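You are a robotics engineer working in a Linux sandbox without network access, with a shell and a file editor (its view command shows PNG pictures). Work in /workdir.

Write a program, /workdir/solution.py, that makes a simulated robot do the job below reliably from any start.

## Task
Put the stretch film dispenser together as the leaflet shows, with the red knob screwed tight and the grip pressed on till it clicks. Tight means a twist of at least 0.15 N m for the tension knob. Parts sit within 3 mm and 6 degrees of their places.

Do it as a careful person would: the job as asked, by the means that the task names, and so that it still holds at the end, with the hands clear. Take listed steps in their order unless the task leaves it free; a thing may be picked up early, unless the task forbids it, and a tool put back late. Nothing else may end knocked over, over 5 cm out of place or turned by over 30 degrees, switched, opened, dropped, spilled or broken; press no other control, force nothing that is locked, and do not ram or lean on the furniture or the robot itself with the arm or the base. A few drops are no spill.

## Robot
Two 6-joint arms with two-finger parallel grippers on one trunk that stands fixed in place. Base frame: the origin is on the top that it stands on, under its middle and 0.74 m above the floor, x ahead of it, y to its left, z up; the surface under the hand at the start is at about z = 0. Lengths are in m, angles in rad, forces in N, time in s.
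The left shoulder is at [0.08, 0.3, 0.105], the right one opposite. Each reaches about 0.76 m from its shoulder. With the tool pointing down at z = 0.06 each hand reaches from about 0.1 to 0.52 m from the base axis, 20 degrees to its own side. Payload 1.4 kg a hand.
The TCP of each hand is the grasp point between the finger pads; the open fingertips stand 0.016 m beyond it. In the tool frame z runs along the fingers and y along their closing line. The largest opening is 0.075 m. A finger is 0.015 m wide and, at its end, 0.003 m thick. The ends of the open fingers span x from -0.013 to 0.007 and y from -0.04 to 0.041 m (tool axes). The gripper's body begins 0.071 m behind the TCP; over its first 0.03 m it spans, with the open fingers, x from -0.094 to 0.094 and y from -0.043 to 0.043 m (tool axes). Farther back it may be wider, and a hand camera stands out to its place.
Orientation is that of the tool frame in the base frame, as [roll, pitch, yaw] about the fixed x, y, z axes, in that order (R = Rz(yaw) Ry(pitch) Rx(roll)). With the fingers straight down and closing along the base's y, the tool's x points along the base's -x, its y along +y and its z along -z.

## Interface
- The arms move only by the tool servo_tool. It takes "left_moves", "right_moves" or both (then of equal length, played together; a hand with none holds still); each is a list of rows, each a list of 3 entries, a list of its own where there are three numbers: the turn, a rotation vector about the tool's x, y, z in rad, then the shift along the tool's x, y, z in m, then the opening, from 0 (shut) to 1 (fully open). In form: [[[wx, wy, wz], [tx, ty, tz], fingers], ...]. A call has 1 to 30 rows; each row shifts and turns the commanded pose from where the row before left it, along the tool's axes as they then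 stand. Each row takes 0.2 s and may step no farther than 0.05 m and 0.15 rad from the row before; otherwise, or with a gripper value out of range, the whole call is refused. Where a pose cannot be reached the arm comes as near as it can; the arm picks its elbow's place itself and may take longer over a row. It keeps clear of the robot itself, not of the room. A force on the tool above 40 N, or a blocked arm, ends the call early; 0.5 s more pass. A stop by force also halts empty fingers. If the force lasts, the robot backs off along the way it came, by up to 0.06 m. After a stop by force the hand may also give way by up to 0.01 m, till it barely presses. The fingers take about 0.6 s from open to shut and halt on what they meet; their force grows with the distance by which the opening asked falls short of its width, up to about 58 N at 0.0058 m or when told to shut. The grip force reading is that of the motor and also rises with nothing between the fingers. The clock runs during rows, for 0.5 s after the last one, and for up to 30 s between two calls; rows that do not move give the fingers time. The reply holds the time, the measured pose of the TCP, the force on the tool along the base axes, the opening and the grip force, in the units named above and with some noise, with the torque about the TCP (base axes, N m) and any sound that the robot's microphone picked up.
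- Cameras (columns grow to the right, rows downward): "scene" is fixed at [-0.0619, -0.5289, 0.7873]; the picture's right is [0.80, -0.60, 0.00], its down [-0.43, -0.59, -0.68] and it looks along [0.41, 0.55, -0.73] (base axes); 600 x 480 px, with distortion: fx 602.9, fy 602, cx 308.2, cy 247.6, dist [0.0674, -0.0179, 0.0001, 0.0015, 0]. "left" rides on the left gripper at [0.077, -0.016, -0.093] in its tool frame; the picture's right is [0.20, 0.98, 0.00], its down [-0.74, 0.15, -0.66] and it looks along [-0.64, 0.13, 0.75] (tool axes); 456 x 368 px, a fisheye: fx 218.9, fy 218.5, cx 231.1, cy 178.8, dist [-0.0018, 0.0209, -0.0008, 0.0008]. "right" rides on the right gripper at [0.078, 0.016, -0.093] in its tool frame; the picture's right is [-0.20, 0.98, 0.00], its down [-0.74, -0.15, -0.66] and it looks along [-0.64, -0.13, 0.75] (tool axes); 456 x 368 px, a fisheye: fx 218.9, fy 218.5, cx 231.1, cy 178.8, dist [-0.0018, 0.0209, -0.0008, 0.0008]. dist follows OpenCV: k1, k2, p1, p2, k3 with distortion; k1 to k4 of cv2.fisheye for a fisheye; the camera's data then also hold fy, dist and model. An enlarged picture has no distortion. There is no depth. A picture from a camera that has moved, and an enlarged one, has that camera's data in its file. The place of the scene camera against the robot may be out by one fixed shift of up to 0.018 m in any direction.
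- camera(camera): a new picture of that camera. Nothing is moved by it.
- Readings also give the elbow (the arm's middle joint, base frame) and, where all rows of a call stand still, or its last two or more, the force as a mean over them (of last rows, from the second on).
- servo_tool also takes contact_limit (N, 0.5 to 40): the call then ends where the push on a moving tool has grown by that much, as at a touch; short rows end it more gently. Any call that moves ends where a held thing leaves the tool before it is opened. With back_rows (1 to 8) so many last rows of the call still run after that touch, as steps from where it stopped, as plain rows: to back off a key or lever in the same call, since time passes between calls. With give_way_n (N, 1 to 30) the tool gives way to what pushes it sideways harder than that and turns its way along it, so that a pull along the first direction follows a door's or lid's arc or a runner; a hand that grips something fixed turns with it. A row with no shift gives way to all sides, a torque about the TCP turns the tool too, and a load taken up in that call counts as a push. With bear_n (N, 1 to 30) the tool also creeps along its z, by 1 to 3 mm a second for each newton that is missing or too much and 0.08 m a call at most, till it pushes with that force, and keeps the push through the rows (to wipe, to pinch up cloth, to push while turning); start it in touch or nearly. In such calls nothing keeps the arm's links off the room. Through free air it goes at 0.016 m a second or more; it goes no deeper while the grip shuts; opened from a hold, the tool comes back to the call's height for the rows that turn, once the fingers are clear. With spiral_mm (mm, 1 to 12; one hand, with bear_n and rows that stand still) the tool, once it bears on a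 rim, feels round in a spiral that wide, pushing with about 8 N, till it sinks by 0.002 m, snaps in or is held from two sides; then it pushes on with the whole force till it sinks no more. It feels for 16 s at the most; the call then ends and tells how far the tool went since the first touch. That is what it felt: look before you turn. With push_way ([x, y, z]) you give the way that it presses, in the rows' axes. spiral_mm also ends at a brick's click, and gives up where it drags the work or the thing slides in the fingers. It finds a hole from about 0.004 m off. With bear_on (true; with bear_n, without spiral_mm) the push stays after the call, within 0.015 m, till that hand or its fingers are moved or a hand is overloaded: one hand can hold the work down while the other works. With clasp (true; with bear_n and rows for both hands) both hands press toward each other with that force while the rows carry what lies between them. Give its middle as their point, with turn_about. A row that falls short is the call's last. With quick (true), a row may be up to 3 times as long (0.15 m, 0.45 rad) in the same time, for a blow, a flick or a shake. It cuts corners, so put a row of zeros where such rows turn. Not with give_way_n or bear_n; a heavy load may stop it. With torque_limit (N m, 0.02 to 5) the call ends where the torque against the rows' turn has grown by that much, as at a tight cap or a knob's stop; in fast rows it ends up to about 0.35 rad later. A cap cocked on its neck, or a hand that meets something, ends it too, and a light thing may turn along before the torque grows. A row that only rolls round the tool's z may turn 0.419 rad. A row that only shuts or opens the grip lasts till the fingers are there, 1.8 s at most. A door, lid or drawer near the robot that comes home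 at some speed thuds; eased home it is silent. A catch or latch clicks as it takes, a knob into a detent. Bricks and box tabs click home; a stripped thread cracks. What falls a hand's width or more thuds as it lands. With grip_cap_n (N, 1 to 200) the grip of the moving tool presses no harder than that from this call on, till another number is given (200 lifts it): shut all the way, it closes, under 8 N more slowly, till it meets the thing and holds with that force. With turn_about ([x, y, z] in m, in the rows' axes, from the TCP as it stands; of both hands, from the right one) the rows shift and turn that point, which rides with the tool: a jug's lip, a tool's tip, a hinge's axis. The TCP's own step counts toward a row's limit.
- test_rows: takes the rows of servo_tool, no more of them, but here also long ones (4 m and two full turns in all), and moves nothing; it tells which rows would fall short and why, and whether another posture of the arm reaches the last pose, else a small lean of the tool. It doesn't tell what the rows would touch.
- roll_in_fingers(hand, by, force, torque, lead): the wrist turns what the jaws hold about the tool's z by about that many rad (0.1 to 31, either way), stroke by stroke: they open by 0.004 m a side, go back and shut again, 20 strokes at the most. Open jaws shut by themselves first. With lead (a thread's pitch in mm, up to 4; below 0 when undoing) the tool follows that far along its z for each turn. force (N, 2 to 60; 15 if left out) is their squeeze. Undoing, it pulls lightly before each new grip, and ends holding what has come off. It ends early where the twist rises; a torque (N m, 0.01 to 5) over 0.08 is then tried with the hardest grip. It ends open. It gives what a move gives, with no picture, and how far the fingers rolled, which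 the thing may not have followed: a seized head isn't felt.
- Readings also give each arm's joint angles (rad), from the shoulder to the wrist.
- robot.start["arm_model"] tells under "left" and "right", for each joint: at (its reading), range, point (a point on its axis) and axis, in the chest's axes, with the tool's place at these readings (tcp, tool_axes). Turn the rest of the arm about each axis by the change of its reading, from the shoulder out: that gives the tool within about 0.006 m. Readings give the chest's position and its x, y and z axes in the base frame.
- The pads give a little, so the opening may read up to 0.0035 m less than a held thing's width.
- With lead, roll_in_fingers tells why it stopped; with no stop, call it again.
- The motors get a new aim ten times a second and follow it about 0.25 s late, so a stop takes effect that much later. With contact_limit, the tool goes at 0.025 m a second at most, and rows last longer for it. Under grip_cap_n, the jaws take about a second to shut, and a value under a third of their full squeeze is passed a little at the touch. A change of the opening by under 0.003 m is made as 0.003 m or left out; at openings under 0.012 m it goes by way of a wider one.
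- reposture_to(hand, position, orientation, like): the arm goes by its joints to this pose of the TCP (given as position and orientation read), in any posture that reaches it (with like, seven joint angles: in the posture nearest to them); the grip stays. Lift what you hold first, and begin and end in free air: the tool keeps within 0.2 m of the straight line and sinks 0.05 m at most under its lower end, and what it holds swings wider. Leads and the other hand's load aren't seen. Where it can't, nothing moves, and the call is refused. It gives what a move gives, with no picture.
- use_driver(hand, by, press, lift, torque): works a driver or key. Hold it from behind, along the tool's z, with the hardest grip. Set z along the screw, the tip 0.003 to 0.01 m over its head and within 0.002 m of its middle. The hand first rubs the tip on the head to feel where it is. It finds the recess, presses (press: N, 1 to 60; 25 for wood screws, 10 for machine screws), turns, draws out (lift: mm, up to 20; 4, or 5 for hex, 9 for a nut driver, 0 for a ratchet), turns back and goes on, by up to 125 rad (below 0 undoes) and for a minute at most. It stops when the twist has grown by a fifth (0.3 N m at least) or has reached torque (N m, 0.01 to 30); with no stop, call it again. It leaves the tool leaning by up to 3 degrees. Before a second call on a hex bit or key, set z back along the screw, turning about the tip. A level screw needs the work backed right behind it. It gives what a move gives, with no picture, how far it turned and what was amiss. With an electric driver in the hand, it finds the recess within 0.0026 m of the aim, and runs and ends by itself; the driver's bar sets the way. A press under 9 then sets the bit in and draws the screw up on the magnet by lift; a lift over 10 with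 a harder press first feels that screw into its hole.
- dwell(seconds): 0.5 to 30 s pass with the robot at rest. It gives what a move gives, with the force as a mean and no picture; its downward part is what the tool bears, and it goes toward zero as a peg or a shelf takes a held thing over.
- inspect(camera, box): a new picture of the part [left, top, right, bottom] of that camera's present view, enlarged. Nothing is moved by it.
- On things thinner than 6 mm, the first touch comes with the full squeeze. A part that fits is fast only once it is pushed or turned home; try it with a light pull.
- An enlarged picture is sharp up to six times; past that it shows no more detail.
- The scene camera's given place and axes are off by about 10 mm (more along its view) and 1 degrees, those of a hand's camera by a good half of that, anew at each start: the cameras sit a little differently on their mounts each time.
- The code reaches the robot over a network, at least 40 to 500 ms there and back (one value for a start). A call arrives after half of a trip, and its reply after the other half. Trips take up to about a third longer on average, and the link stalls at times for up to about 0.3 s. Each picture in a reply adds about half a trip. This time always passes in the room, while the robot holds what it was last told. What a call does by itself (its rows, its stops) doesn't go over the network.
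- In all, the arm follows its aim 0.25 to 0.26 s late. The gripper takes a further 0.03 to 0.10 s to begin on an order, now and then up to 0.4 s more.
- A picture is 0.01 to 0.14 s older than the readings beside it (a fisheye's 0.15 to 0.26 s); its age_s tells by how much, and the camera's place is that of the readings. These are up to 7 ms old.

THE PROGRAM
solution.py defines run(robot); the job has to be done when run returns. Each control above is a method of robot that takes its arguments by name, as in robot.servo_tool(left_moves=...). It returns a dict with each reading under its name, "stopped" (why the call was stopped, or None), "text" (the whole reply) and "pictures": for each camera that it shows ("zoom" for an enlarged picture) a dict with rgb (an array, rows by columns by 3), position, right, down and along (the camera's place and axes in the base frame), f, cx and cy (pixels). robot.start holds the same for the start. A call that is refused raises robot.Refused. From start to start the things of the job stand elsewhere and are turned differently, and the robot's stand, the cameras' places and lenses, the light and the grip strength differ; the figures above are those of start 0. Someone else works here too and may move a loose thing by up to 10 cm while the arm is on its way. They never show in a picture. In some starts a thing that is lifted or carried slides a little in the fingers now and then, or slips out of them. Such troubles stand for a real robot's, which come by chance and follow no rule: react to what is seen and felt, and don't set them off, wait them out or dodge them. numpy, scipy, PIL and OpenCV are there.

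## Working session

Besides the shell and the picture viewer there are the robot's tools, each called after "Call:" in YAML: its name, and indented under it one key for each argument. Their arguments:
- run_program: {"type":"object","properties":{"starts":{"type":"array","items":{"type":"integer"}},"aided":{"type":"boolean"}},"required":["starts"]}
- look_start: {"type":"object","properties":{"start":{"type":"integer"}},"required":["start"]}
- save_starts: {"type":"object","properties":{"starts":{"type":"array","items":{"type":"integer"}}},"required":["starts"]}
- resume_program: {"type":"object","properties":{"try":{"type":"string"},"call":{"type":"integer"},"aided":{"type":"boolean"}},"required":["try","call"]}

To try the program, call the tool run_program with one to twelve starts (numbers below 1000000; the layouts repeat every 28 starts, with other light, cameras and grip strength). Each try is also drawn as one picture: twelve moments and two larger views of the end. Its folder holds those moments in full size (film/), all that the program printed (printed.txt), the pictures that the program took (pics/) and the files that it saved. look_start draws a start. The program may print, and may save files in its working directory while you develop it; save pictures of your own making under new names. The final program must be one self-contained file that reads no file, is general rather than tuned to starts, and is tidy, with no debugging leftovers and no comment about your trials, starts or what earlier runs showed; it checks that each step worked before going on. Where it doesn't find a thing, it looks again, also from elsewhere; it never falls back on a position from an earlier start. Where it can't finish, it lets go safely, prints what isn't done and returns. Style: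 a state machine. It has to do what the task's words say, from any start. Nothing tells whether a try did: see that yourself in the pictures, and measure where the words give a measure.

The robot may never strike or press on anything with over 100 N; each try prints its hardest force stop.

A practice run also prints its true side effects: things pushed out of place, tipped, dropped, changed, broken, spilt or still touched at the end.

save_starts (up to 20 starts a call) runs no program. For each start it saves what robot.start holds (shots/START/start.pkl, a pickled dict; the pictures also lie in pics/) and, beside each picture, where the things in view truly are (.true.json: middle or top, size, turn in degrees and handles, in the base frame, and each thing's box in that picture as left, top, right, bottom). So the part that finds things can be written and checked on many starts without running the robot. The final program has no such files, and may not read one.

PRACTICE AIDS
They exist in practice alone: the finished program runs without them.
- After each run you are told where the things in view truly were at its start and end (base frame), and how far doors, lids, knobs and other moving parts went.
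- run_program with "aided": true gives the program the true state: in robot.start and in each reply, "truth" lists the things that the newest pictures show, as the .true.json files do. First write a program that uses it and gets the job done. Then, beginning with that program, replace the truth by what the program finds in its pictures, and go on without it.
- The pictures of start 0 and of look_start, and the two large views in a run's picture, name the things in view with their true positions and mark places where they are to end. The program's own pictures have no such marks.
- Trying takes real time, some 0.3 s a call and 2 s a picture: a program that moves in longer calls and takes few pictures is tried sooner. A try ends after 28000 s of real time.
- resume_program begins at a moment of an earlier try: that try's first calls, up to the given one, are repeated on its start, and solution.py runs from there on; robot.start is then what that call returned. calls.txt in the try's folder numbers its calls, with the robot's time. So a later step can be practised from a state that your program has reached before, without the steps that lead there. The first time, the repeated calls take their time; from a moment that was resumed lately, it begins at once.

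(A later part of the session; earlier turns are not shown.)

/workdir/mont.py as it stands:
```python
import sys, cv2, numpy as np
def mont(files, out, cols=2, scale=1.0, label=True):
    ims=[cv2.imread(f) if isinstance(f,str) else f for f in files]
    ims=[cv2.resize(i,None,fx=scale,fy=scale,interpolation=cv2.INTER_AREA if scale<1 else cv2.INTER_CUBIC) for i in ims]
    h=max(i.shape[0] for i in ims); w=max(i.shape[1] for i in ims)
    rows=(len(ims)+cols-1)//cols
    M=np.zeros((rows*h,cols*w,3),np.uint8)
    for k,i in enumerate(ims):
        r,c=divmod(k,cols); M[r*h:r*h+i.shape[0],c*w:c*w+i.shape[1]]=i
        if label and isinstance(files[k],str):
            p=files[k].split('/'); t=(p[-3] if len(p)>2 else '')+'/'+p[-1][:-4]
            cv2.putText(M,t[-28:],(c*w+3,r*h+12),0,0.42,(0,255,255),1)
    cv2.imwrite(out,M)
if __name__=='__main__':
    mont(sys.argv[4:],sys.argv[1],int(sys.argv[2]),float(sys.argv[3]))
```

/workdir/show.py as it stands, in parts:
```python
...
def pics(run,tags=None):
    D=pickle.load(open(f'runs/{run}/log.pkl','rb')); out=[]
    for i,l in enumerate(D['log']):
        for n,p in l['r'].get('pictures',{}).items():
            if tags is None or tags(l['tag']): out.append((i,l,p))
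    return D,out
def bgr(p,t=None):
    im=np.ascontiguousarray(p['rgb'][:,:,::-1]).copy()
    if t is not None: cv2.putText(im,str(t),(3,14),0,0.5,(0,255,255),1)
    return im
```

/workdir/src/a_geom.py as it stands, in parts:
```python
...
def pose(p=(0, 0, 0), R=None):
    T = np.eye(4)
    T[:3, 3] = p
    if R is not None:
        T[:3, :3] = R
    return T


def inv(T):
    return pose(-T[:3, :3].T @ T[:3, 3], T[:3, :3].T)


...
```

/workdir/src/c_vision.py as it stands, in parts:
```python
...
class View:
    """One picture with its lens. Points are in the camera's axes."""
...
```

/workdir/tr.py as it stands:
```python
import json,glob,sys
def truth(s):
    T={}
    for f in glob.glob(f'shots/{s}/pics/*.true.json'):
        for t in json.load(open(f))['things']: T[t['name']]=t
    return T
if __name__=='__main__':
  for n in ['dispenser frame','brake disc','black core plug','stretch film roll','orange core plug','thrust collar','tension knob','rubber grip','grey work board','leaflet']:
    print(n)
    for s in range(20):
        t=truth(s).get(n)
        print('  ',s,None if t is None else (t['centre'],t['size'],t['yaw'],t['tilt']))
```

```bash
cd /workdir && cat src/a_geom.py src/b_shapes0.py src/c_vision.py
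```

```text
import cv2
import numpy as np
from scipy.optimize import least_squares
from scipy.spatial.transform import Rotation

# ---------------------------------------------------------------- geometry

X, Y, Z = np.eye(3)
DEG = np.pi / 180
MM = 0.001


def unit(v):
    v = np.asarray(v, float)
    return v / (np.linalg.norm(v, axis=-1, keepdims=True) + 1e-12)


def norm(v):
    return np.linalg.norm(v, axis=-1)


def rot(w):
    return cv2.Rodrigues(np.asarray(w, float))[0]


def rotvec(R):
    return Rotation.from_matrix(R[:3, :3]).as_rotvec()


def swing(a, b):
    """The least rotation that takes direction a to direction b."""
    axis = np.cross(a, b)
    return rot(unit(axis) * np.arctan2(norm(axis), np.dot(a, b)))


def pose(p=(0, 0, 0), R=None):
    T = np.eye(4)
    T[:3, 3] = p
    if R is not None:
        T[:3, :3] = R
    return T


def inv(T):
    return pose(-T[:3, :3].T @ T[:3, 3], T[:3, :3].T)


def apply(T, points):
    return np.asarray(points) @ T[:3, :3].T + T[:3, 3]


def twist(x):
    return pose(x[:3], rot(x[3:6]))


def untwist(T):
    return np.r_[T[:3, 3], rotvec(T)]


def turn_about(point, R):
    return pose(point - R @ point, R)


def wrap(a):
    return (a + np.pi) % (2 * np.pi) - np.pi


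def heading(v):
    return np.arctan2(v[1], v[0])


def level(yaw):
    return np.array([np.cos(yaw), np.sin(yaw), 0.0])


def angle_about(axis, a, b):
    a, b = a - axis * (a @ axis), b - axis * (b @ axis)
    return np.arctan2(axis @ np.cross(a, b), a @ b)


def tool_axes(yaw, tilt):
    """Fingers down with the camera behind them, swung by tilt toward the heading yaw."""
    return rot(Z * yaw) @ rot(-Y * tilt) @ np.diag([-1.0, 1.0, -1.0])


def lathe(profile, centre=(0, 0), n=48):
    """The corners of a convex turned body; (radius, height) pairs and centre are in mm."""
    a = np.arange(n) * 2 * np.pi / n
    return MM * np.vstack([np.c_[centre[0] + r * np.cos(a), centre[1] + r * np.sin(a), np.full(n, z)]
                           for r, z in profile])


def box(xs, ys, zs):
    return np.array([[x, y, z] for x in xs for y in ys for z in zs], float)


CHROMA = np.array([[1, -1, 0] / np.sqrt(2), [1, 1, -2] / np.sqrt(6)], np.float32)
HUES = {"blue": (-118, 25), "brown": (59, 12), "green": (172, 28), "orange": (60, 12), "brass": (78, 9), "red": (34, 12)}
# ---------------------------------------------------------------- pictures

class View:
    """One picture with its lens. Points are in the camera's axes."""

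    def __init__(self, data):
        self.rgb = data["rgb"]
        self.size = np.array(self.rgb.shape[1::-1])
        axes = np.array([data["right"], data["down"], data["along"]]).T
        self.given = pose(data["position"], Rotation.from_matrix(axes).as_matrix())
        self.f = np.array([data["f"], data.get("fy", data["f"])])
        self.centre = np.array([data["cx"], data["cy"]])
        self.dist = np.array(data.get("dist", np.zeros(5)), float)
        self.fisheye = data.get("model") == "fisheye"
        self.smooth = cv2.GaussianBlur(self.rgb.astype(np.float32), (0, 0), 0.8) + 12
        self.log = np.log(self.smooth)
        self.light = self.log.mean(axis=2)
        chroma = self.log @ CHROMA.T
        grey = (norm(chroma) < 0.2) & (self.light > 3.8) & (self.light < 5.4)
        self.chroma = chroma - (np.median(chroma[grey], axis=0) if grey.sum() > 100 else 0)

    def project(self, P):
        k = self.dist
        if self.fisheye:
            r = norm(P[:, :2]) + 1e-12
            t = np.arctan2(r, P[:, 2])
            t = t * (1 + k[0] * t ** 2 + k[1] * t ** 4 + k[2] * t ** 6 + k[3] * t ** 8)
            return P[:, :2] * (t / r)[:, None] * self.f + self.centre
        x, y = (P[:, :2] / np.maximum(P[:, 2:], 0.003)).T
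        r2 = np.minimum(x * x + y * y, 2.0)
        g = 1 + k[0] * r2 + k[1] * r2 ** 2 + k[4] * r2 ** 3
        return np.c_[x * g + 2 * k[2] * x * y + k[3] * (r2 + 2 * x * x),
                     y * g + k[2] * (r2 + 2 * y * y) + 2 * k[3] * x * y] * self.f + self.centre

    def rays(self, uv):
        K = np.array([[self.f[0], 0, self.centre[0]], [0, self.f[1], self.centre[1]], [0, 0, 1]])
        undo = cv2.fisheye.undistortPoints if self.fisheye else cv2.undistortPoints
        xy = undo(np.asarray(uv, float).reshape(-1, 1, 2), K, self.dist).reshape(-1, 2)
        return unit(np.c_[xy, np.ones(len(xy))])

    def shows(self, uv, margin=3):
        return ((uv > margin) & (uv < self.size - 1 - margin)).all(axis=1)

    def mask(self, bodies, grow=0):
        """The pixels that these convex bodies fill."""
        out = np.zeros(self.light.shape, np.uint8)
        for body in bodies:
            if body[:, 2].max() > 0.01:
                uv = self.project(body)
                cv2.fillConvexPoly(out, np.round(np.clip(uv[hull(uv)], -2e4, 2e4) * 8).astype(np.int32), 1, shift=3)
        return cv2.dilate(out, np.ones((2 * grow + 1,) * 2, np.uint8)) > 0

    def strength(self, tone):
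        """How strongly each pixel has this tone."""
        if tone == "dark":
            return np.where(norm(self.chroma) < 0.2, -self.light, -9)
        hue, spread = HUES[tone]
        off = wrap(np.arctan2(self.chroma[..., 1], self.chroma[..., 0]) - hue * DEG)
        return norm(self.chroma) * (np.abs(off) < spread * DEG)


def hull(uv):
    return cv2.convexHull(uv.astype(np.float32), returnPoints=False)[:, 0]


def within(polygon, points, margin):
    side = np.roll(polygon, -1, axis=0) - polygon
    out = unit(np.c_[side[:, 1], -side[:, 0]])
    return (points @ out.T - (out * polygon).sum(axis=1)).max(axis=1) < margin


def bodies_of(shape, T):
    return [apply(T, body) for _, body in shape]


def outline(view, shape, T, hidden):
    """Points along the visible outline of a shape: (tone, shape points, pixels, outward normals) a body.

    Bodies of one tone merge, later bodies cover earlier ones, and one without a tone only covers."""
    placed = bodies_of(shape, T)
    flat = [view.project(P) for P in placed]
    hulls = [hull(uv) for uv in flat]
    found = []
    for k, ((tone, body), P, uv, a) in enumerate(zip(shape, placed, flat, hulls)):
        if tone is None or len(a) < 3:
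            continue
        b = np.roll(a, -1)
        side = uv[b] - uv[a]
        ends = np.r_[0, np.cumsum(norm(side))]
        s = np.arange(2, ends[-1], max(4, ends[-1] / 3000))
        i = np.searchsorted(ends, s) - 1
        t = ((s - ends[i]) / (ends[i + 1] - ends[i]))[:, None]
        pixels = uv[a[i]] + side[i] * t
        t = t * P[a[i], 2:] / (t * P[a[i], 2:] + (1 - t) * P[b[i], 2:])
        points = body[a[i]] * (1 - t) + body[b[i]] * t
        keep = view.shows(pixels) & (apply(T, points)[:, 2] > 0.02)
        keep[keep] = ~hidden[tuple(pixels[keep].astype(int).T[::-1])]
        for j, (other, _) in enumerate(shape):
            if j != k and (j > k or other == tone) and keep.any() and len(hulls[j]) > 2:
                keep[keep] = ~within(flat[j][hulls[j]], pixels[keep], -0.3 if other == tone else 3)
        if keep.any():
            found.append((tone, points[keep], pixels[keep], unit(np.c_[side[i, 1], -side[i, 0]])[keep]))
    return found


def find_edges(view, tone, pixels, normals, reach):
    """How far along each normal the edge of a thing of this tone lies, and how clear it is (0 to 1)."""
    s = np.arange(-reach - 4, reach + 4.1, 0.5)
    along = np.c_[-normals[:, 1], normals[:, 0]]
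    grids = [((pixels + along * a)[:, None] + normals[:, None] * s[:, None]).astype(np.float32) for a in (-1.5, 0, 1.5)]
    colour = np.mean([cv2.remap(view.smooth, g[..., 0], g[..., 1], cv2.INTER_LINEAR, borderMode=cv2.BORDER_REPLICATE)
                      for g in grids], axis=0)
    drop = np.log(np.roll(colour, 2, axis=1) / np.roll(colour, -2, axis=1)) / 2
    if tone == "steel":
        score = 0.5 * norm(drop)
    elif tone == "dark":
        score = -drop.mean(axis=2)
    else:
        score = drop @ (level(HUES[tone][0] * DEG)[:2] @ CHROMA)
    peak = (score > np.roll(score, 1, axis=1)) & (score >= np.roll(score, -1, axis=1)) & (np.abs(s) <= reach)
    best = np.argmax(np.minimum(score, 0.04 + 0.25 * score) * peak * np.exp(-0.8 * (s / reach) ** 2), axis=1)
    rows = np.arange(len(pixels))
    clear = np.clip((score[rows, best] - 0.008) / 0.022, 0, 1) * peak[rows, best]
    near = np.clip(best[:, None] + np.arange(-5, 6), 0, len(s) - 1)
    patch = colour[rows[:, None], near]
    slope = np.maximum((np.diff(patch, axis=1) * unit(patch[:, -1] - patch[:, 0])[:, None]).sum(axis=2), 0) ** 2
    return s[best] + slope @ np.arange(-2.25, 2.3, 0.5) / (slope.sum(axis=1) + 1e-9), clear


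class Fit:
    """A shape's pose T in the camera's axes, found by laying its outline on the edges in the views.

    leeway holds how far it may be from `expected` along and about its own axes; cover holds bodies in front of it.
    support is the share of the visible outline that lies on edges."""

    def __init__(self, views, shape, expected, leeway, cover=(), start=None, reach=0.02):
        self.T = expected if start is None else start
        self.support, self.shares, self.points = 0.0, {}, 0
        hidden = [view.mask(cover, 2 + int(0.012 * view.f[0])) for view in views]
        x = untwist(inv(expected) @ self.T)
        for share in (1, 0.7, 0.5, 0.3, 0.2, 0.1, 0, 0):
            rows = []
            for view, mask in zip(views, hidden):
                span = int(max(3, reach * share * view.f[0]))
                for tone, points, pixels, normals in outline(view, shape, self.T, mask):
                    off, clear = find_edges(view, tone, pixels, normals, span)
                    flat = [view.project(apply(expected @ twist(x + d), points)) for d in np.r_[np.eye(6), np.zeros((1, 6))] * 1e-6]
                    slopes = np.array([((uv - flat[6]) * normals).sum(axis=1) for uv in flat[:6]]).T * 1e6
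                    rows.append((slopes, off, clear, np.full(len(off), max(0.9, span / 4)), np.full(len(off), tone)))
            if sum(len(row[1]) for row in rows) < 12:
                return
            J, off, clear, width, tones = (np.concatenate(column) for column in zip(*rows))
            step, stiff = np.zeros(6), np.diag(1 / np.square(leeway))
            for slack in (3, 2, 1.5, 1, 1, 1):
                weight = clear / (1 + ((off - J @ step) / (width * slack)) ** 2) ** 2 / 4
                self.information = J.T @ (J * weight[:, None]) + stiff
                step = np.linalg.solve(self.information, J.T @ (weight * off) - stiff @ x)
            x = x + step
            self.T = expected @ twist(x)
        on_edge = (np.abs(off - J @ step) < 1.5) & (clear > 0.3)
        self.support, self.points = on_edge.mean(), int(on_edge.sum())
        self.shares = {tone: on_edge[tones == tone].mean() for tone in set(tones)}


def slide_onto(view, shape, tone, T, cover, reach):
    """Turn a pose about the camera, by up to reach, to where the shape's bodies of this tone best cover it."""
    inner = view.mask(bodies_of([part for part in shape if part[0] == tone], T))
    if not inner.any():
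        return T
    value, hidden = view.strength(tone), view.mask(cover)
    if tone == "dark":
        value = np.clip((value - np.percentile(value[~hidden], 40) - 0.3) * 5, -1, 1)
    else:
        value = np.clip((value - 0.22) * 8, -1, 1)
    value[hidden] = 0
    rim = cv2.dilate(inner.astype(np.uint8), np.ones((17, 17), np.uint8)) > 0
    r = int(reach * view.f[0]) + 1
    match = cv2.matchTemplate(np.pad(value.astype(np.float32), r), (2.0 * inner - rim).astype(np.float32), cv2.TM_CCORR)
    shift = np.array(np.unravel_index(match.argmax(), match.shape))[::-1] - r
    middle = np.argwhere(inner).mean(axis=0)[::-1]
    return pose(R=swing(*view.rays([middle, middle + shift]))) @ T


def patches(view, tone, hidden):
    """Connected patches of a tone, cut at several strengths, as masks."""
    value = view.strength(tone)
    cuts = np.arange(-4.9, -3.2, 0.13) if tone == "dark" else (0.14, 0.22, 0.32, 0.48)
    for cut in cuts:
        mask = cv2.morphologyEx(((value > cut) & ~hidden).astype(np.uint8), cv2.MORPH_OPEN, np.ones((2, 2), np.uint8))
        for contour in cv2.findContours(mask, cv2.RETR_EXTERNAL, cv2.CHAIN_APPROX_NONE)[0]:
            if 25 < cv2.contourArea(contour) < 0.6 * mask.size:
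                yield cv2.drawContours(np.zeros_like(mask), [contour], -1, 1, -1) > 0
```

```bash
cd /workdir && cat lib1.py && cat dims.py
```

```text
import pickle
import cv2
import numpy as np
from scipy.spatial.transform import Rotation
np.set_printoptions(precision=4,suppress=True,linewidth=160)
UP = np.array([0.0, 0.0, 1.0])
JOINTS = [0, 1, 3, 4, 5, 6]

def unit(v):
    v = np.asarray(v, float)
    return v / (np.linalg.norm(v, axis=-1, keepdims=True) + 1e-12)

def rot(w):
    return cv2.Rodrigues(np.asarray(w, float))[0]

def rotvec(R):
    return Rotation.from_matrix(R).as_rotvec()

def pose(p=(0, 0, 0), R=None):
    T = np.eye(4)
    T[:3, 3] = p
    if R is not None:
        T[:3, :3] = R
    return T

def inv(T):
    return pose(-T[:3, :3].T @ T[:3, 3], T[:3, :3].T)

def apply(T, X):
    return np.asarray(X) @ T[:3, :3].T + T[:3, 3]

def twist(x):
    return pose(x[:3], rot(x[3:6]))

def tool_axes(yaw, tilt):
    return rot(UP * yaw) @ rot([0, -tilt, 0]) @ np.diag([-1.0, 1.0, -1.0])

def wrap(a):
    return (a + np.pi) % (2 * np.pi) - np.pi

def angle_about(axis, a, b):
    a, b = a - axis * (a @ axis), b - axis * (b @ axis)
    return np.arctan2(axis @ np.cross(a, b), a @ b)

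class Chain:
    def __init__(self, start, side):
        m, chest = start["arm_model"][side], np.array(start["chest position"])
        self.at = np.array(m["at"])[JOINTS]
        self.range = np.array(m["range"])[JOINTS]
        self.points = np.array(m["point"])[JOINTS] + chest
        self.axes = unit(np.array(m["axis"])[JOINTS])
        self.tool = pose(m["tcp"] + chest, Rotation.from_matrix(np.array(m["tool_axes"]).T).as_matrix())
        p5, p6, a6 = self.points[4], self.points[5], self.axes[5]
        self.wrist = p6 + a6 * ((p5 - p6) @ a6)
        self.wrist_in_tool = apply(inv(self.tool), self.wrist)

    def links(self, q):
        T, out = np.eye(4), []
        for point, axis, a in zip(self.points, self.axes, q - self.at):
            R = rot(axis * a)
            T = T @ pose(point - R @ point, R)
            out.append(T)
        return out

    def forward(self, q):
        return self.links(q)[-1] @ self.tool

    def inverse(self, T):
        P, A, n = self.points, self.axes, self.axes[1]
        wrist = apply(T, self.wrist_in_tool)
        d0 = angle_about(A[0], self.wrist - P[0], wrist - P[0])
        back = rot(-A[0] * d0)
        wrist, D = P[0] + back @ (wrist - P[0]), back @ T[:3, :3] @ self.tool[:3, :3].T
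        pitch = angle_about(n, A[5], D @ A[5])
        span = wrist - rot(n * pitch) @ (self.wrist - P[3]) - P[1]
        upper, fore = P[2] - P[1], P[3] - P[2]
        a, b, c = np.linalg.norm([upper, fore, span], axis=1)
        if not abs(a - b) < c < a + b:
            return None
        d2 = np.arccos((c * c - a * a - b * b) / (2 * a * b)) - angle_about(n, upper, fore)
        d1 = angle_about(n, upper + rot(n * d2) @ fore, span)
        D = rot(-n * pitch) @ D
        d4 = angle_about(A[4], A[5], D @ A[5])
        d5 = angle_about(A[5], n, rot(-A[4] * d4) @ D @ n)
        q = self.at + [d0, d1, d2, pitch - d1 - d2, d4, d5]
        middle = self.range.mean(axis=1)
        return middle + wrap(q - middle)

    def slack(self, q):
        return -1.0 if q is None else min((q - self.range[:, 0]).min(), (self.range[:, 1] - q).min())

def read_pose(r, side):
    return pose(r[side + "_position"], Rotation.from_euler("xyz", r[side + "_orientation"]).as_matrix())

def read_q(r, side):
    return np.array(r[side + "_joint angles"])[JOINTS]

class Arm:
    def __init__(s, robot, side):
        s.robot = robot; s.side = side; s.chain = Chain(robot.start, side); s.g = 1.0
    @property
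    def T(s): return read_pose(s.robot.last, s.side)
    @property
    def q(s): return read_q(s.robot.last, s.side)
    def play(s, Ts, still=0, **kw):
        prev = s.T; rows = []
        for T in Ts:
            D = inv(prev) @ T; rows.append([list(rotvec(D[:3, :3])), list(D[:3, 3]), s.g]); prev = T
        rows += [[[0, 0, 0], [0, 0, 0], s.g]] * still
        for i in range(0, len(rows), 30):
            r = s.robot.servo_tool(**{s.side + '_moves': rows[i:i + 30]}, **kw)
            if r['stopped'] or 'out of reach' in r['text']:
                print('STOP', r['stopped'], [t for t in r['text'].split('\n') if 'reach' in t]); break
        return r
    def line(s, T, step=0.02, still=0, **kw):
        T0 = s.T; w = rotvec(T0[:3, :3].T @ T[:3, :3]); d = T[:3, 3] - T0[:3, 3]
        n = max(1, int(np.ceil(max(np.linalg.norm(d) / step, np.linalg.norm(w) / 0.1))))
        return s.play([pose(T0[:3, 3] + d * t, T0[:3, :3] @ rot(w * t)) for t in np.arange(1, n + 1) / n], still, **kw)
    def joint(s, T, still=0):
        q1 = s.chain.inverse(T)
        if s.chain.slack(q1) < 0.06:
            print('unreachable', T[:3, 3], q1); return None
        q0 = s.q; n = 1
        while True:
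            Ts = [s.chain.forward(q0 + (q1 - q0) * t) for t in np.arange(1, n + 1) / n]; Ts[-1] = T
            Ds = [inv(a) @ b for a, b in zip([s.T] + Ts, Ts)]
            if max(np.linalg.norm(D[:3, 3]) for D in Ds) < 0.035 and max(np.linalg.norm(rotvec(D[:3, :3])) for D in Ds) < 0.13: break
            n += 1
        r = s.play(Ts, still)
        print(s.side, T[:3, 3], 'err', np.round((s.T[:3, 3] - T[:3, 3]) * 1e3, 1), np.round(np.degrees(rotvec(s.T[:3, :3] @ T[:3, :3].T)), 1))
        return r
def P(x,y,z,yaw,a): return pose([x,y,z],tool_axes(np.radians(yaw),np.radians(a)))
def handcam(robot,side):
    c=Cam(robot.start['pictures'][side]); T=read_pose(robot.last,side)@inv(read_pose(robot.start,side))@pose(c.p,c.R)
    c.p=T[:3,3]; c.R=T[:3,:3]
    return c
def zoom(robot,name,pts,m=12):
    c=Cam(robot.start['pictures']['scene']) if name=='scene' else handcam(robot,name)
    uv=c.proj(np.array(pts)); h,w=c.rgb.shape[:2]
    b=[max(0,uv[:,0].min()-m),max(0,uv[:,1].min()-m),min(w,uv[:,0].max()+m),min(h,uv[:,1].max()+m)]
    try: return robot.inspect(camera=name,box=[int(v) for v in b])
    except robot.Refused as e: print('refused',b,e)
def cube(c,s): return [np.array(c)+np.array([i,j,k])*np.array(s)/2 for i in(-1,1) for j in(-1,1) for k in(-1,1)]
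Rot=Rotation
import cv2
class Cam:
    def __init__(s,d):
        s.d=d; s.rgb=d.get('rgb'); s.p=np.array(d['position'],float)
        s.R=Rot.from_matrix(np.array([d['right'],d['down'],d['along']]).T).as_matrix()
        s.f=np.array([d['f'],d.get('fy',d['f'])]); s.c=np.array([d['cx'],d['cy']]); s.k=np.array(d.get('dist',[0]*5),float); s.model=d.get('model')
    def proj_c(s,X):
        X=np.atleast_2d(X)
        if s.model=='fisheye':
            r=np.hypot(X[:,0],X[:,1])+1e-12; t=np.arctan2(r,X[:,2]); k=s.k
            td=t*(1+k[0]*t**2+k[1]*t**4+k[2]*t**6+k[3]*t**8)
            return X[:,:2]*(td/r)[:,None]*s.f+s.c
        x,y=(X[:,:2]/np.maximum(X[:,2:],1e-6)).T; r2=x*x+y*y; k=s.k
        g=1+k[0]*r2+k[1]*r2**2+k[4]*r2**3
        return np.c_[x*g+2*k[2]*x*y+k[3]*(r2+2*x*x),y*g+k[2]*(r2+2*y*y)+2*k[3]*x*y]*s.f+s.c
    def proj(s,X): return s.proj_c((np.atleast_2d(X)-s.p)@s.R)
class Rec:
    def __init__(s,robot):
        s._r=robot; s.start=robot.start; s.Refused=robot.Refused; s.log=[]; s.last=robot.start; s.tag=''
    def __getattr__(s,n):
        def f(**kw):
            r=getattr(s._r,n)(**kw)
            if 'left_position' in r: s.last=r
            s.log.append(dict(call=n,kw=kw,r=r,tag=s.tag,state={k:v for k,v in s.last.items() if k!='pictures'}))
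            return r
        return f
    def save(s): pickle.dump(dict(start=s.start,log=s.log),open('log.pkl','wb'))
import pickle,sys
exec(open('src/a_geom.py').read()+open('src/b_shapes0.py').read()+open('src/c_vision.py').read())
np.set_printoptions(precision=2,suppress=True,linewidth=160)
from mont import mont
import tr
def rp(r,side): return pose(r[side+'_position'],Rotation.from_euler('xyz',r[side+'_orientation']).as_matrix())
def ring(d,t): R,h,c=d; return [(t,lathe([(R-c,0),(R,c),(R,h-c),(R-c,h)]))]
def plug(d): R,h,c,rb,zb,rt,H=d; return [('dark',lathe([(R-c,0),(R,c),(R,h-c),(R-c,h)])),('dark',lathe([(rb,h),(rb,zb),(rt,H)]))]
def orange(d): R,h,c,rb,zb,rt,H=d; return [('orange',lathe([(rt,0),(rb,zb),(rb,H-h)])),('orange',lathe([(R-c,H-h),(R,H-h+c),(R,H-c),(R-c,H)]))]
def knob(d):
    R,rl,rc,z0,z1,H,c,rh=d
    return [('red',lathe([(rh-.5,0),(rh,.5),(rh,z0)])),('red',lathe([(rc,z0),(rc,z1),(rc-c,H)]))]+[('red',lathe([(rl,z0),(rl,z1),(rl-c,H)],(R-rl)*level(k*np.pi/3),24)) for k in range(6)]
def grip(d):
    R,zf,zt,rb,H,c=d
    return [('dark',lathe([(R,0),(R,zf),(rb,zt)])),('dark',lathe([(rb,zt),(rb,H-c),(rb-c,H)]))]
def finger(d,w):
    xf,zt,xb,xs,zs,t0,zk,tk,tb,gap,xk,zz=d
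    out=[]
    for s in(-1,1):
        f=lambda L:MM*np.array([[x,s*(w*500+gap+y),z] for x,z,t in L for y in(0,t)])
        xm=xs+(xk-xs)*(zk-zs)/(zz-zs)
        out+=[('dark',f([(xf,zt,t0),(xb,zt,t0),(xs,zs,t0),(xf,zk,tk),(xm,zk,t0)])),('dark',f([(xf,zk,tk),(xm,zk,t0),(xk,zz,t0),(xf,zz,tb)]))]
    return out
MODELS={'brake disc':(lambda d:ring(d,'brown'),[22,9,.7],[0]),'thrust collar':(lambda d:ring(d,'brass'),[15,9,.8],[0]),'stretch film roll':(lambda d:ring(d,'green'),[28,100,1],[1]),
 'black core plug':(plug,[29,5,.6,18.5,21,16.5,27],[0]),'orange core plug':(orange,[28,9,.7,18.5,6,16,29],[0]),'tension knob':(knob,[21.5,7,18,9,22,25,2.5,11],[0]),'rubber grip':(grip,[18,8,13,15.7,110,1.5],[4]),
 'tips':(finger,[7,16,-6,-13,12,3,-3,6,15,0,-50,-25],[0,1,9])}
def draw(view,shape,T,hidden=None):
    im=np.ascontiguousarray(view.rgb[:,:,::-1]).copy()
    for tone,P,uv,n in outline(view,shape,T,np.zeros(view.light.shape,bool) if hidden is None else hidden):
        off,cl=find_edges(view,tone,uv,n,3)
        for p,o,c in zip(uv,off,cl): cv2.circle(im,tuple((p*4).astype(int)),3,(0,255,0) if abs(o)<1.5 and c>.3 else (0,0,255),-1,cv2.LINE_AA,2)
    return im
def refine(make,d,fixed,obs,rounds=6):
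    d=np.array(d,float); d0=d.copy(); n=len(d)
    for rnd in range(rounds):
        A=np.zeros((n,n)); b=np.zeros(n)
        for o in obs:
            mk=lambda d:make(d,*o.get('args',()))
            sh=mk(d); f=Fit([o['view']],sh,o['exp'],o['lee'],o.get('cover',()),o['T'],0.02 if rnd<2 else 0.008); o['T']=f.T; o['f']=f; v=o['view']
            if f.support<0.4: continue
            hid=v.mask(o.get('cover',()),12); O=outline(v,sh,f.T,hid); uv=np.vstack([q[2] for q in O]); N=np.vstack([q[3] for q in O]); P=np.vstack([q[1] for q in O])
            E=[find_edges(v,q[0],q[2],q[3],10 if rnd<3 else 4) for q in O]; off=np.concatenate([e[0] for e in E]); w=np.sqrt(np.concatenate([e[1] for e in E])/(1+(off/(4 if rnd<3 else 1.2))**2)**2/4)
            def supp(shape,T):
                U=[v.project(B) for B in bodies_of(shape,T)]; return np.array([(u@N.T).max(0)-(uv*N).sum(1) for u in U])
            s0=supp(sh,f.T); k=np.abs(s0).argmin(0); r=np.arange(len(k))
            Jd=np.array([(supp(mk(d+e*.01),f.T)-s0)[k,r]/.01 for e in np.eye(n)]).T*w[:,None]
            Jp=np.array([(supp(sh,f.T@twist(e*1e-6))-s0)[k,r]/1e-6 for e in np.eye(6)]).T*w[:,None]
            G=np.linalg.inv(Jp.T@Jp+np.diag(1/np.square(o['lee']))); xp=untwist(inv(o['exp'])@f.T)/np.square(o['lee'])
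            A+=Jd.T@Jd-Jd.T@Jp@G@Jp.T@Jd; b+=Jd.T@(off*w)-Jd.T@Jp@G@(Jp.T@(off*w)-xp)
        pri=np.ones(n)*0.3; pri[fixed]=1e9
        d+=np.linalg.solve(A+np.diag(pri+2),b-pri*(d-d0))
    return d
if __name__=='__main__':
  ims=[]
  for name in sys.argv[1:] or MODELS:
    make,d,fixed=MODELS[name]; obs=[]
    for run in('006_start0','006_start4','006_start8','007_start4','007_start13'):
        D=pickle.load(open(f'runs/{run}/log.pkl','rb'))
        for l in D['log']:
            if l['tag']!=name or l['call']!='inspect': continue
            v=View(l['r']['pictures']['zoom']); side=l['kw']['camera']; tool=inv(v.given)@rp(l['state'],side)
            if name=='tips':
                w=l['state'][side+'_grip_width']; sh=make(d,w); T=slide_onto(v,sh,'dark',tool,[],0.1)
                obs.append(dict(view=v,exp=tool,T=T,lee=[.004]*3+[.01]*3,args=(w,))); continue
            t={t['name']:t for t in D['start']['truth']}[name]; c=np.array(t['centre']); sh=make(d); best=None
            cover=[apply(tool,B) for _,B in finger(MODELS['tips'][1],.075)]
            for yaw in (range(0,60,15) if 'knob' in name else range(0,360,15) if 'grip' in name else [0]):
                W=pose(c,rot(Z*yaw*DEG)@rot(Y*np.pi/2))@pose([0,0,-.055]) if 'grip' in name else pose([c[0],c[1],.012],rot(Z*yaw*DEG))
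                E=inv(v.given)@W; T=slide_onto(v,sh,sh[0][0],E,cover,0.3); lee=[.03]*3+[.06,.06,.3]
                T=pose(T[:3,3]+T[:3,:3]@sh[0][1].mean(0)-E[:3,:3]@sh[0][1].mean(0),E[:3,:3]); E=T
                if 'grip' in name: lee=[.03]*3+[.15,.06,.01]
                f=Fit([v],sh,E,lee,cover,T,0.04)
                if best is None or f.support>best[0].support: best=(f,E,lee)
            obs.append(dict(view=v,exp=best[1],T=best[0].T,lee=best[2],cover=cover))
    d=refine(make,d,fixed,obs); print(name,d,np.array([o['f'].support for o in obs]))
    if name=='tips':
        for o in obs: x=untwist(inv(o['exp'])@o['T']); print(x[:3]*1e3,x[3:]/DEG)
    ims+=[draw(o['view'],make(d,*o.get('args',())),o['T']) for o in (obs[-2:] if name in('tips','rubber grip','tension knob','black core plug') else obs[-1:])]
  mont(ims,'v/a.png',4,0.85)
```

View /workdir/start0/pics/000_scene.png

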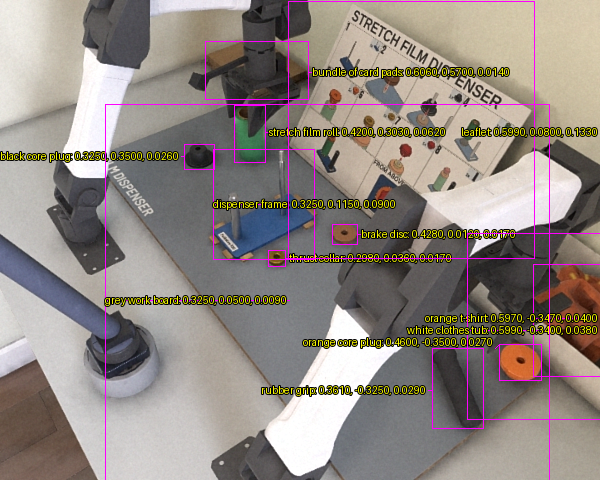

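```bash
cd /workdir && cat solution.py | tail -n 70; cat mont.py show.py tr.py; python3 -c "
import pickle,json
s=pickle.load(open('shots/0/start.pkl','rb'))
print(s.keys())
print(s['arm_model']['left'])
import tr
for t in tr.truth(0).values() if isinstance(tr.truth(0),dict) else tr.truth(0): print(t)
"
```

```text
            Ts = [s.chain.forward(q0 + (q1 - q0) * t) for t in np.arange(1, n + 1) / n]; Ts[-1] = T
            Ds = [inv(a) @ b for a, b in zip([s.T] + Ts, Ts)]
            if max(np.linalg.norm(D[:3, 3]) for D in Ds) < 0.035 and max(np.linalg.norm(rotvec(D[:3, :3])) for D in Ds) < 0.13: break
            n += 1
        r = s.play(Ts, still)

        return r
def P(x,y,z,yaw,a): return pose([x,y,z],tool_axes(np.radians(yaw),np.radians(a)))
def handcam(robot,side):
    c=Cam(robot.start['pictures'][side]); T=read_pose(robot.last,side)@inv(read_pose(robot.start,side))@pose(c.p,c.R)
    c.p=T[:3,3]; c.R=T[:3,:3]
    return c
def zoom(robot,name,pts,m=12):
    c=Cam(robot.start['pictures']['scene']) if name=='scene' else handcam(robot,name)
    uv=c.proj(np.array(pts)); h,w=c.rgb.shape[:2]
    b=[max(0,uv[:,0].min()-m),max(0,uv[:,1].min()-m),min(w,uv[:,0].max()+m),min(h,uv[:,1].max()+m)]
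    try: return robot.inspect(camera=name,box=[int(v) for v in b])
    except robot.Refused as e: print('refused',b,e)
def cube(c,s): return [np.array(c)+np.array([i,j,k])*np.array(s)/2 for i in(-1,1) for j in(-1,1) for k in(-1,1)]
Rot=Rotation
import cv2
class Cam:
    def __init__(s,d):
        s.d=d; s.rgb=d.get('rgb'); s.p=np.array(d['position'],float)
        s.R=Rot.from_matrix(np.array([d['right'],d['down'],d['along']]).T).as_matrix()
        s.f=np.array([d['f'],d.get('fy',d['f'])]); s.c=np.array([d['cx'],d['cy']]); s.k=np.array(d.get('dist',[0]*5),float); s.model=d.get('model')
    def proj_c(s,X):
        X=np.atleast_2d(X)
        if s.model=='fisheye':
            r=np.hypot(X[:,0],X[:,1])+1e-12; t=np.arctan2(r,X[:,2]); k=s.k
            td=t*(1+k[0]*t**2+k[1]*t**4+k[2]*t**6+k[3]*t**8)
            return X[:,:2]*(td/r)[:,None]*s.f+s.c
        x,y=(X[:,:2]/np.maximum(X[:,2:],1e-6)).T; r2=x*x+y*y; k=s.k
        g=1+k[0]*r2+k[1]*r2**2+k[4]*r2**3
        return np.c_[x*g+2*k[2]*x*y+k[3]*(r2+2*x*x),y*g+k[2]*(r2+2*y*y)+2*k[3]*x*y]*s.f+s.c
    def proj(s,X): return s.proj_c((np.atleast_2d(X)-s.p)@s.R)
class Rec:
    def __init__(s,robot):
        s._r=robot; s.start=robot.start; s.Refused=robot.Refused; s.log=[]; s.last=robot.start; s.tag=''
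    def __getattr__(s,n):
        def f(**kw):
            r=getattr(s._r,n)(**kw)
            if 'left_position' in r: s.last=r
            s.log.append(dict(call=n,kw=kw,r=r,tag=s.tag,state={k:v for k,v in s.last.items() if k!='pictures'}))
            return r
        return f
    def save(s): pickle.dump(dict(start=s.start,log=s.log),open('log.pkl','wb'))
def run(robot):
    robot=Rec(robot)
    L=Arm(robot,'left'); R=Arm(robot,'right')
    for A,s in((L,1),(R,-1)):
        p=A.T[:3,3]; A.line(P(p[0],p[1],0.17,0,14)); A.joint(P(0.28,0.38*s,0.24,20*s,30),1)
        for g in (1,0.5):
            A.g=g; A.play([],4)
            robot.tag='tips'
            zoom(robot,A.side,apply(A.T,[[x,y,z] for x in(.007,-.013) for y in(-.045*g,.045*g) for z in(0.016,-0.01)]),14)
        A.g=1; A.play([],4)
    # side views of the parts, camera low over the board
    import json
    T={t['name']:t for t in robot.start['truth']}
    for n in ('black core plug','orange core plug','tension knob','rubber grip'):
        if n not in T: continue
        c=np.array(T[n]['centre']); A,s=(L,1) if c[1]>0 else (R,-1)
        az=np.arctan2(c[1]-0.3*s,c[0]-0.06); d=np.array([np.cos(az),np.sin(az),0])
        p=c-d*0.045
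        if A.joint(P(p[0],p[1],0.22,np.degrees(az),35)) is None: continue
        A.joint(P(p[0],p[1],0.075,np.degrees(az),50),1); robot.tag=n
        zoom(robot,A.side,cube(c,T[n]['size'] if 'grip' not in n else [0.11,0.11,0.03]),8)
        A.joint(P(p[0],p[1],0.22,np.degrees(az),35))
    robot.save()
import sys, cv2, numpy as np
def mont(files, out, cols=2, scale=1.0, label=True):
    ims=[cv2.imread(f) if isinstance(f,str) else f for f in files]
    ims=[cv2.resize(i,None,fx=scale,fy=scale,interpolation=cv2.INTER_AREA if scale<1 else cv2.INTER_CUBIC) for i in ims]
    h=max(i.shape[0] for i in ims); w=max(i.shape[1] for i in ims)
    rows=(len(ims)+cols-1)//cols
    M=np.zeros((rows*h,cols*w,3),np.uint8)
    for k,i in enumerate(ims):
        r,c=divmod(k,cols); M[r*h:r*h+i.shape[0],c*w:c*w+i.shape[1]]=i
        if label and isinstance(files[k],str):
            p=files[k].split('/'); t=(p[-3] if len(p)>2 else '')+'/'+p[-1][:-4]
            cv2.putText(M,t[-28:],(c*w+3,r*h+12),0,0.42,(0,255,255),1)
    cv2.imwrite(out,M)
if __name__=='__main__':
    mont(sys.argv[4:],sys.argv[1],int(sys.argv[2]),float(sys.argv[3]))
import sys,pickle,cv2,numpy as np
from mont import mont
def pics(run,tags=None):
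    D=pickle.load(open(f'runs/{run}/log.pkl','rb')); out=[]
    for i,l in enumerate(D['log']):
        for n,p in l['r'].get('pictures',{}).items():
            if tags is None or tags(l['tag']): out.append((i,l,p))
    return D,out
def bgr(p,t=None):
    im=np.ascontiguousarray(p['rgb'][:,:,::-1]).copy()
    if t is not None: cv2.putText(im,str(t),(3,14),0,0.5,(0,255,255),1)
    return im
import json,glob,sys
def truth(s):
    T={}
    for f in glob.glob(f'shots/{s}/pics/*.true.json'):
        for t in json.load(open(f))['things']: T[t['name']]=t
    return T
if __name__=='__main__':
  for n in ['dispenser frame','brake disc','black core plug','stretch film roll','orange core plug','thrust collar','tension knob','rubber grip','grey work board','leaflet']:
    print(n)
    for s in range(20):
        t=truth(s).get(n)
        print('  ',s,None if t is None else (t['centre'],t['size'],t['yaw'],t['tilt']))
dict_keys(['stopped', 'text', 'clock', 'left_position', 'left_orientation', 'left_wrist_force', 'left_ft_torque', 'left_grip_width', 'left_grasp_force', 'left_joint angles', 'left_elbow', 'right_position', 'right_orientation', 'right_wrist_force', 'right_ft_torque', 'right_grip_width', 'right_grasp_force', 'right_joint angles', 'right_elbow', 'chest position', 'chest axes', 'pictures', 'arm_model'])
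{'at': [0.00681, 0.44907, 0.0, 1.34565, 1.36642, 1.56783, 0.00768], 'range': [[-2.58309, 3.01942], [-1.53589, 2.05949], [0.0, 0.0], [0.03491, 3.05433], [-1.53589, 1.53589], [0.03491, 3.10669], [-2.05949, 2.05949]], 'point': [[0.06, 0.3, -0.0409], [0.08, 0.2998, 0.0], [0.08, 0.2998, 0.0], [0.1946, 0.299, 0.2379], [0.4468, 0.2973, 0.2419], [0.4849, 0.2971, 0.1672], [0.4447, 0.2972, 0.1327]], 'axis': [[0.0, 0.0, -1.0], [0.0069, 1.0, 0.0], [0.0, 0.0, 0.0], [0.0069, 1.0, 0.0], [0.0069, 1.0, 0.0], [0.9998, -0.0069, -0.0195], [0.0196, 0.0028, 0.9998]], 'slides': [False, False, False, False, False, False, False], 'tcp': [0.3981, 0.2968, 0.0025], 'tool_axes': [[-0.9998, -0.0009, 0.0196], [-0.0009, 1.0, -0.0028], [-0.0196, -0.0028, -0.9998]]}
{'name': 'brake disc', 'centre': [0.428, 0.012, 0.017], 'size': [0.044, 0.044, 0.009], 'yaw': 66.0, 'tilt': 0, 'foot_top_z': [0.012, 0.021], 'box': [3, 103, 34, 144]}
{'name': 'black core plug', 'centre': [0.325, 0.35, 0.026], 'size': [0.058, 0.058, 0.027], 'yaw': -90.0, 'tilt': 0, 'foot_top_z': [0.012, 0.039], 'box': [273, 10, 353, 88]}
{'name': 'stretch film roll', 'centre': [0.42, 0.303, 0.062], 'size': [0.056, 0.056, 0.1], 'yaw': 77.0, 'tilt': 0, 'foot_top_z': [0.012, 0.112], 'box': [189, 111, 281, 239]}
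{'name': 'orange core plug', 'centre': [0.46, -0.35, 0.027], 'size': [0.056, 0.056, 0.029], 'yaw': -67.0, 'tilt': 0, 'foot_top_z': [0.012, 0.041]}
{'name': 'thrust collar', 'centre': [0.298, 0.036, 0.017], 'size': [0.03, 0.03, 0.009], 'yaw': -39.0, 'tilt': 0, 'foot_top_z': [0.012, 0.021], 'box': [-2, -3, 30, 42]}
{'name': 'tension knob', 'centre': [0.411, -0.182, 0.025], 'size': [0.043, 0.037, 0.025], 'yaw': -159.0, 'tilt': 0, 'foot_top_z': [0.012, 0.037]}
{'name': 'rubber grip', 'centre': [0.361, -0.325, 0.029], 'size': [0.036, 0.036, 0.11], 'yaw': -114.0, 'tilt': 91, 'foot_top_z': [0.01, 0.048]}
{'name': 'dispenser frame', 'centre': [0.325, 0.115, 0.09], 'size': [0.17, 0.08, 0.156], 'yaw': -180.0, 'tilt': 0, 'foot_top_z': [0.012, 0.168], 'box': [-23, -69, 147, 137]}
{'name': 'orange t-shirt', 'centre': [0.597, -0.347, 0.04], 'corners': [[0.58, -0.449, 0.01], [0.656, -0.446, 0.006], [0.676, -0.282, 0.016], [0.521, -0.263, 0.006]], 'top_z': 0.118, 'own_corners': [[0.553, -0.354, 0.006], [0.598, -0.355, 0.005], [0.652, -0.425, 0.005], [0.584, -0.237, 0.005]], 'lies_open': 0.19, 'neck': [0.644, -0.332, 0.006]}
{'name': 'white clothes tub', 'centre': [0.599, -0.34, 0.038], 'size': [0.29, 0.18, 0.075], 'yaw': -90.0, 'tilt': 0, 'foot_top_z': [0.0, 0.075], 'box': [-25, 154, -13, 202]}
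{'name': 'grey work board', 'centre': [0.325, 0.05, 0.009], 'size': [0.86, 0.34, 0.017], 'yaw': -90.0, 'tilt': 0, 'foot_top_z': [0.0, 0.017], 'box': [-25, -24, 487, 198]}
{'name': 'leaflet', 'centre': [0.599, 0.08, 0.133], 'size': [0.42, 0.193, 0.265], 'yaw': -90.0, 'tilt': 0, 'foot_top_z': [0.0, 0.265], 'box': [-25, 142, 219, 427]}
{'name': 'bundle of card pads', 'centre': [0.606, 0.57, 0.014], 'size': [0.21, 0.16, 0.028], 'yaw': -87.0, 'tilt': 0, 'foot_top_z': [0.0, 0.028], 'box': [330, 216, 428, 288]}
```

```bash
cd /workdir && python3 -c "
from show import *
D,o=pics('007_start4')
print([(i,l['tag'],l['kw']) for i,l,p in o])
D2,o2=pics('006_start4')
print([(i,l['tag'],l['call'],l['kw'].get('camera')) for i,l,p in o2])
mont([bgr(p,l['tag']) for i,l,p in o[:2]]+[bgr(p,l['tag']) for i,l,p in o2 if l['tag'] in('gripper',)][:2]+[bgr(p,l['tag']) for i,l,p in o2 if l['tag'] in('frame',)][:2],'v/a.png',3,0.9)
"
```

```text
[(3, 'tips', {'camera': 'left', 'box': [132, 124, 327, 227]}), (5, 'tips', {'camera': 'left', 'box': [173, 129, 290, 223]}), (10, 'tips', {'camera': 'right', 'box': [135, 123, 329, 226]}), (12, 'tips', {'camera': 'right', 'box': [172, 129, 288, 222]}), (16, 'black core plug', {'camera': 'left', 'box': [185, 64, 298, 148]}), (20, 'orange core plug', {'camera': 'right', 'box': [179, 68, 284, 148]}), (24, 'tension knob', {'camera': 'right', 'box': [186, 76, 263, 144]}), (28, 'rubber grip', {'camera': 'right', 'box': [128, 0, 305, 122]})]
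[(4, 'scene', 'inspect', 'scene'), (6, 'frame', 'inspect', 'left'), (8, 'frame', 'inspect', 'left'), (10, 'frame', 'inspect', 'left'), (12, 'frame', 'inspect', 'left'), (14, 'frame', 'inspect', 'left'), (16, 'frame', 'inspect', 'left'), (18, 'frame', 'inspect', 'left'), (20, 'frame', 'inspect', 'left'), (23, 'frame', 'inspect', 'right'), (25, 'frame', 'inspect', 'right'), (27, 'frame', 'inspect', 'right'), (29, 'frame', 'inspect', 'right'), (31, 'frame', 'inspect', 'right'), (33, 'frame', 'inspect', 'right'), (35, 'frame', 'inspect', 'right'), (37, 'frame', 'inspect', 'right'), (41, 'brake disc', 'inspect', 'left'), (45, 'black core plug', 'inspect', 'left'), (49, 'stretch film roll', 'inspect', 'left'), (53, 'thrust collar', 'inspect', 'left'), (57, 'orange core plug', 'inspect', 'right'), (61, 'tension knob', 'inspect', 'right'), (65, 'rubber grip', 'inspect', 'right')]
```

View /workdir/v/a.png

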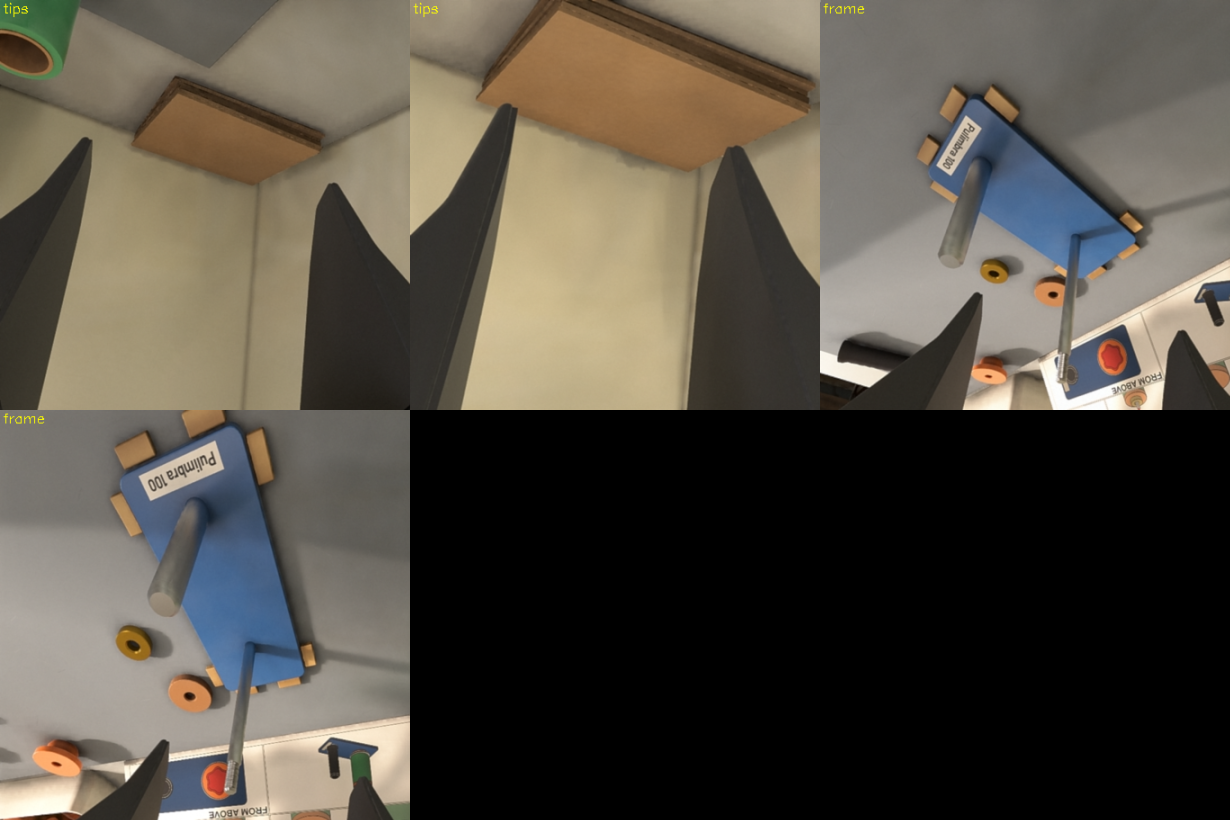

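```bash
cd /workdir && cat > fing.py <<'EOF'
import pickle,sys
exec(open('src/a_geom.py').read()+open('src/b_shapes0.py').read()+open('src/c_vision.py').read())
np.set_printoptions(precision=2,suppress=True,linewidth=160)
from mont import mont
def rp(r,side): return pose(r[side+'_position'],Rotation.from_euler('xyz',r[side+'_orientation']).as_matrix())
obs=[]
for run in('007_start4','007_start13'):
    D=pickle.load(open(f'runs/{run}/log.pkl','rb'))
    for l in D['log']:
        if l['tag']!='tips' or l['call']!='inspect': continue
        v=View(l['r']['pictures']['zoom']); side=l['kw']['camera']; tool=inv(v.given)@rp(l['state'],side)
        obs.append(dict(v=v,side=side,run=run,tool=tool,w=l['state'][side+'_grip_width']))
if __name__=='__main__':
    ims=[]
    for o in obs:
        print(o['run'],o['side'],o['w'],inv(o['tool'])[:3,3]*1e3,o['v'].f,o['v'].centre)
        g=np.clip((o['v'].rgb/255.)**0.6*330,0,255).astype(np.uint8)[:,:,::-1]
        ims.append(np.ascontiguousarray(g))
    mont([ims[1],ims[3],ims[5],ims[7]],'v/a.png',2,1.2)
EOF
python3 fing.py
```

```text
007_start4 left 0.075 [ 77.39 -16.23 -92.79] [466.9 466.9] [232.1 235.9]
007_start4 left 0.038 [ 77.56 -16.24 -92.71] [817.6 817.6] [226.1 239. ]
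007_start4 right 0.075 [ 77.28  16.41 -94.09] [469.4 469.4] [225.5 238.3]
007_start4 right 0.038 [ 77.4   16.26 -94.1 ] [824.6 824.6] [232.4 241. ]
007_start13 left 0.075 [ 77.2  -16.08 -92.74] [463.9 463.9] [236.1 237. ]
007_start13 left 0.0379 [ 77.23 -16.1  -92.82] [810.9 810.9] [232.3 239.1]
007_start13 right 0.075 [ 75.51  15.8  -91.69] [458.2 458.2] [225.4 238.2]
007_start13 right 0.0379 [ 75.51  15.67 -91.81] [809.2 809.2] [232.3 241. ]
```

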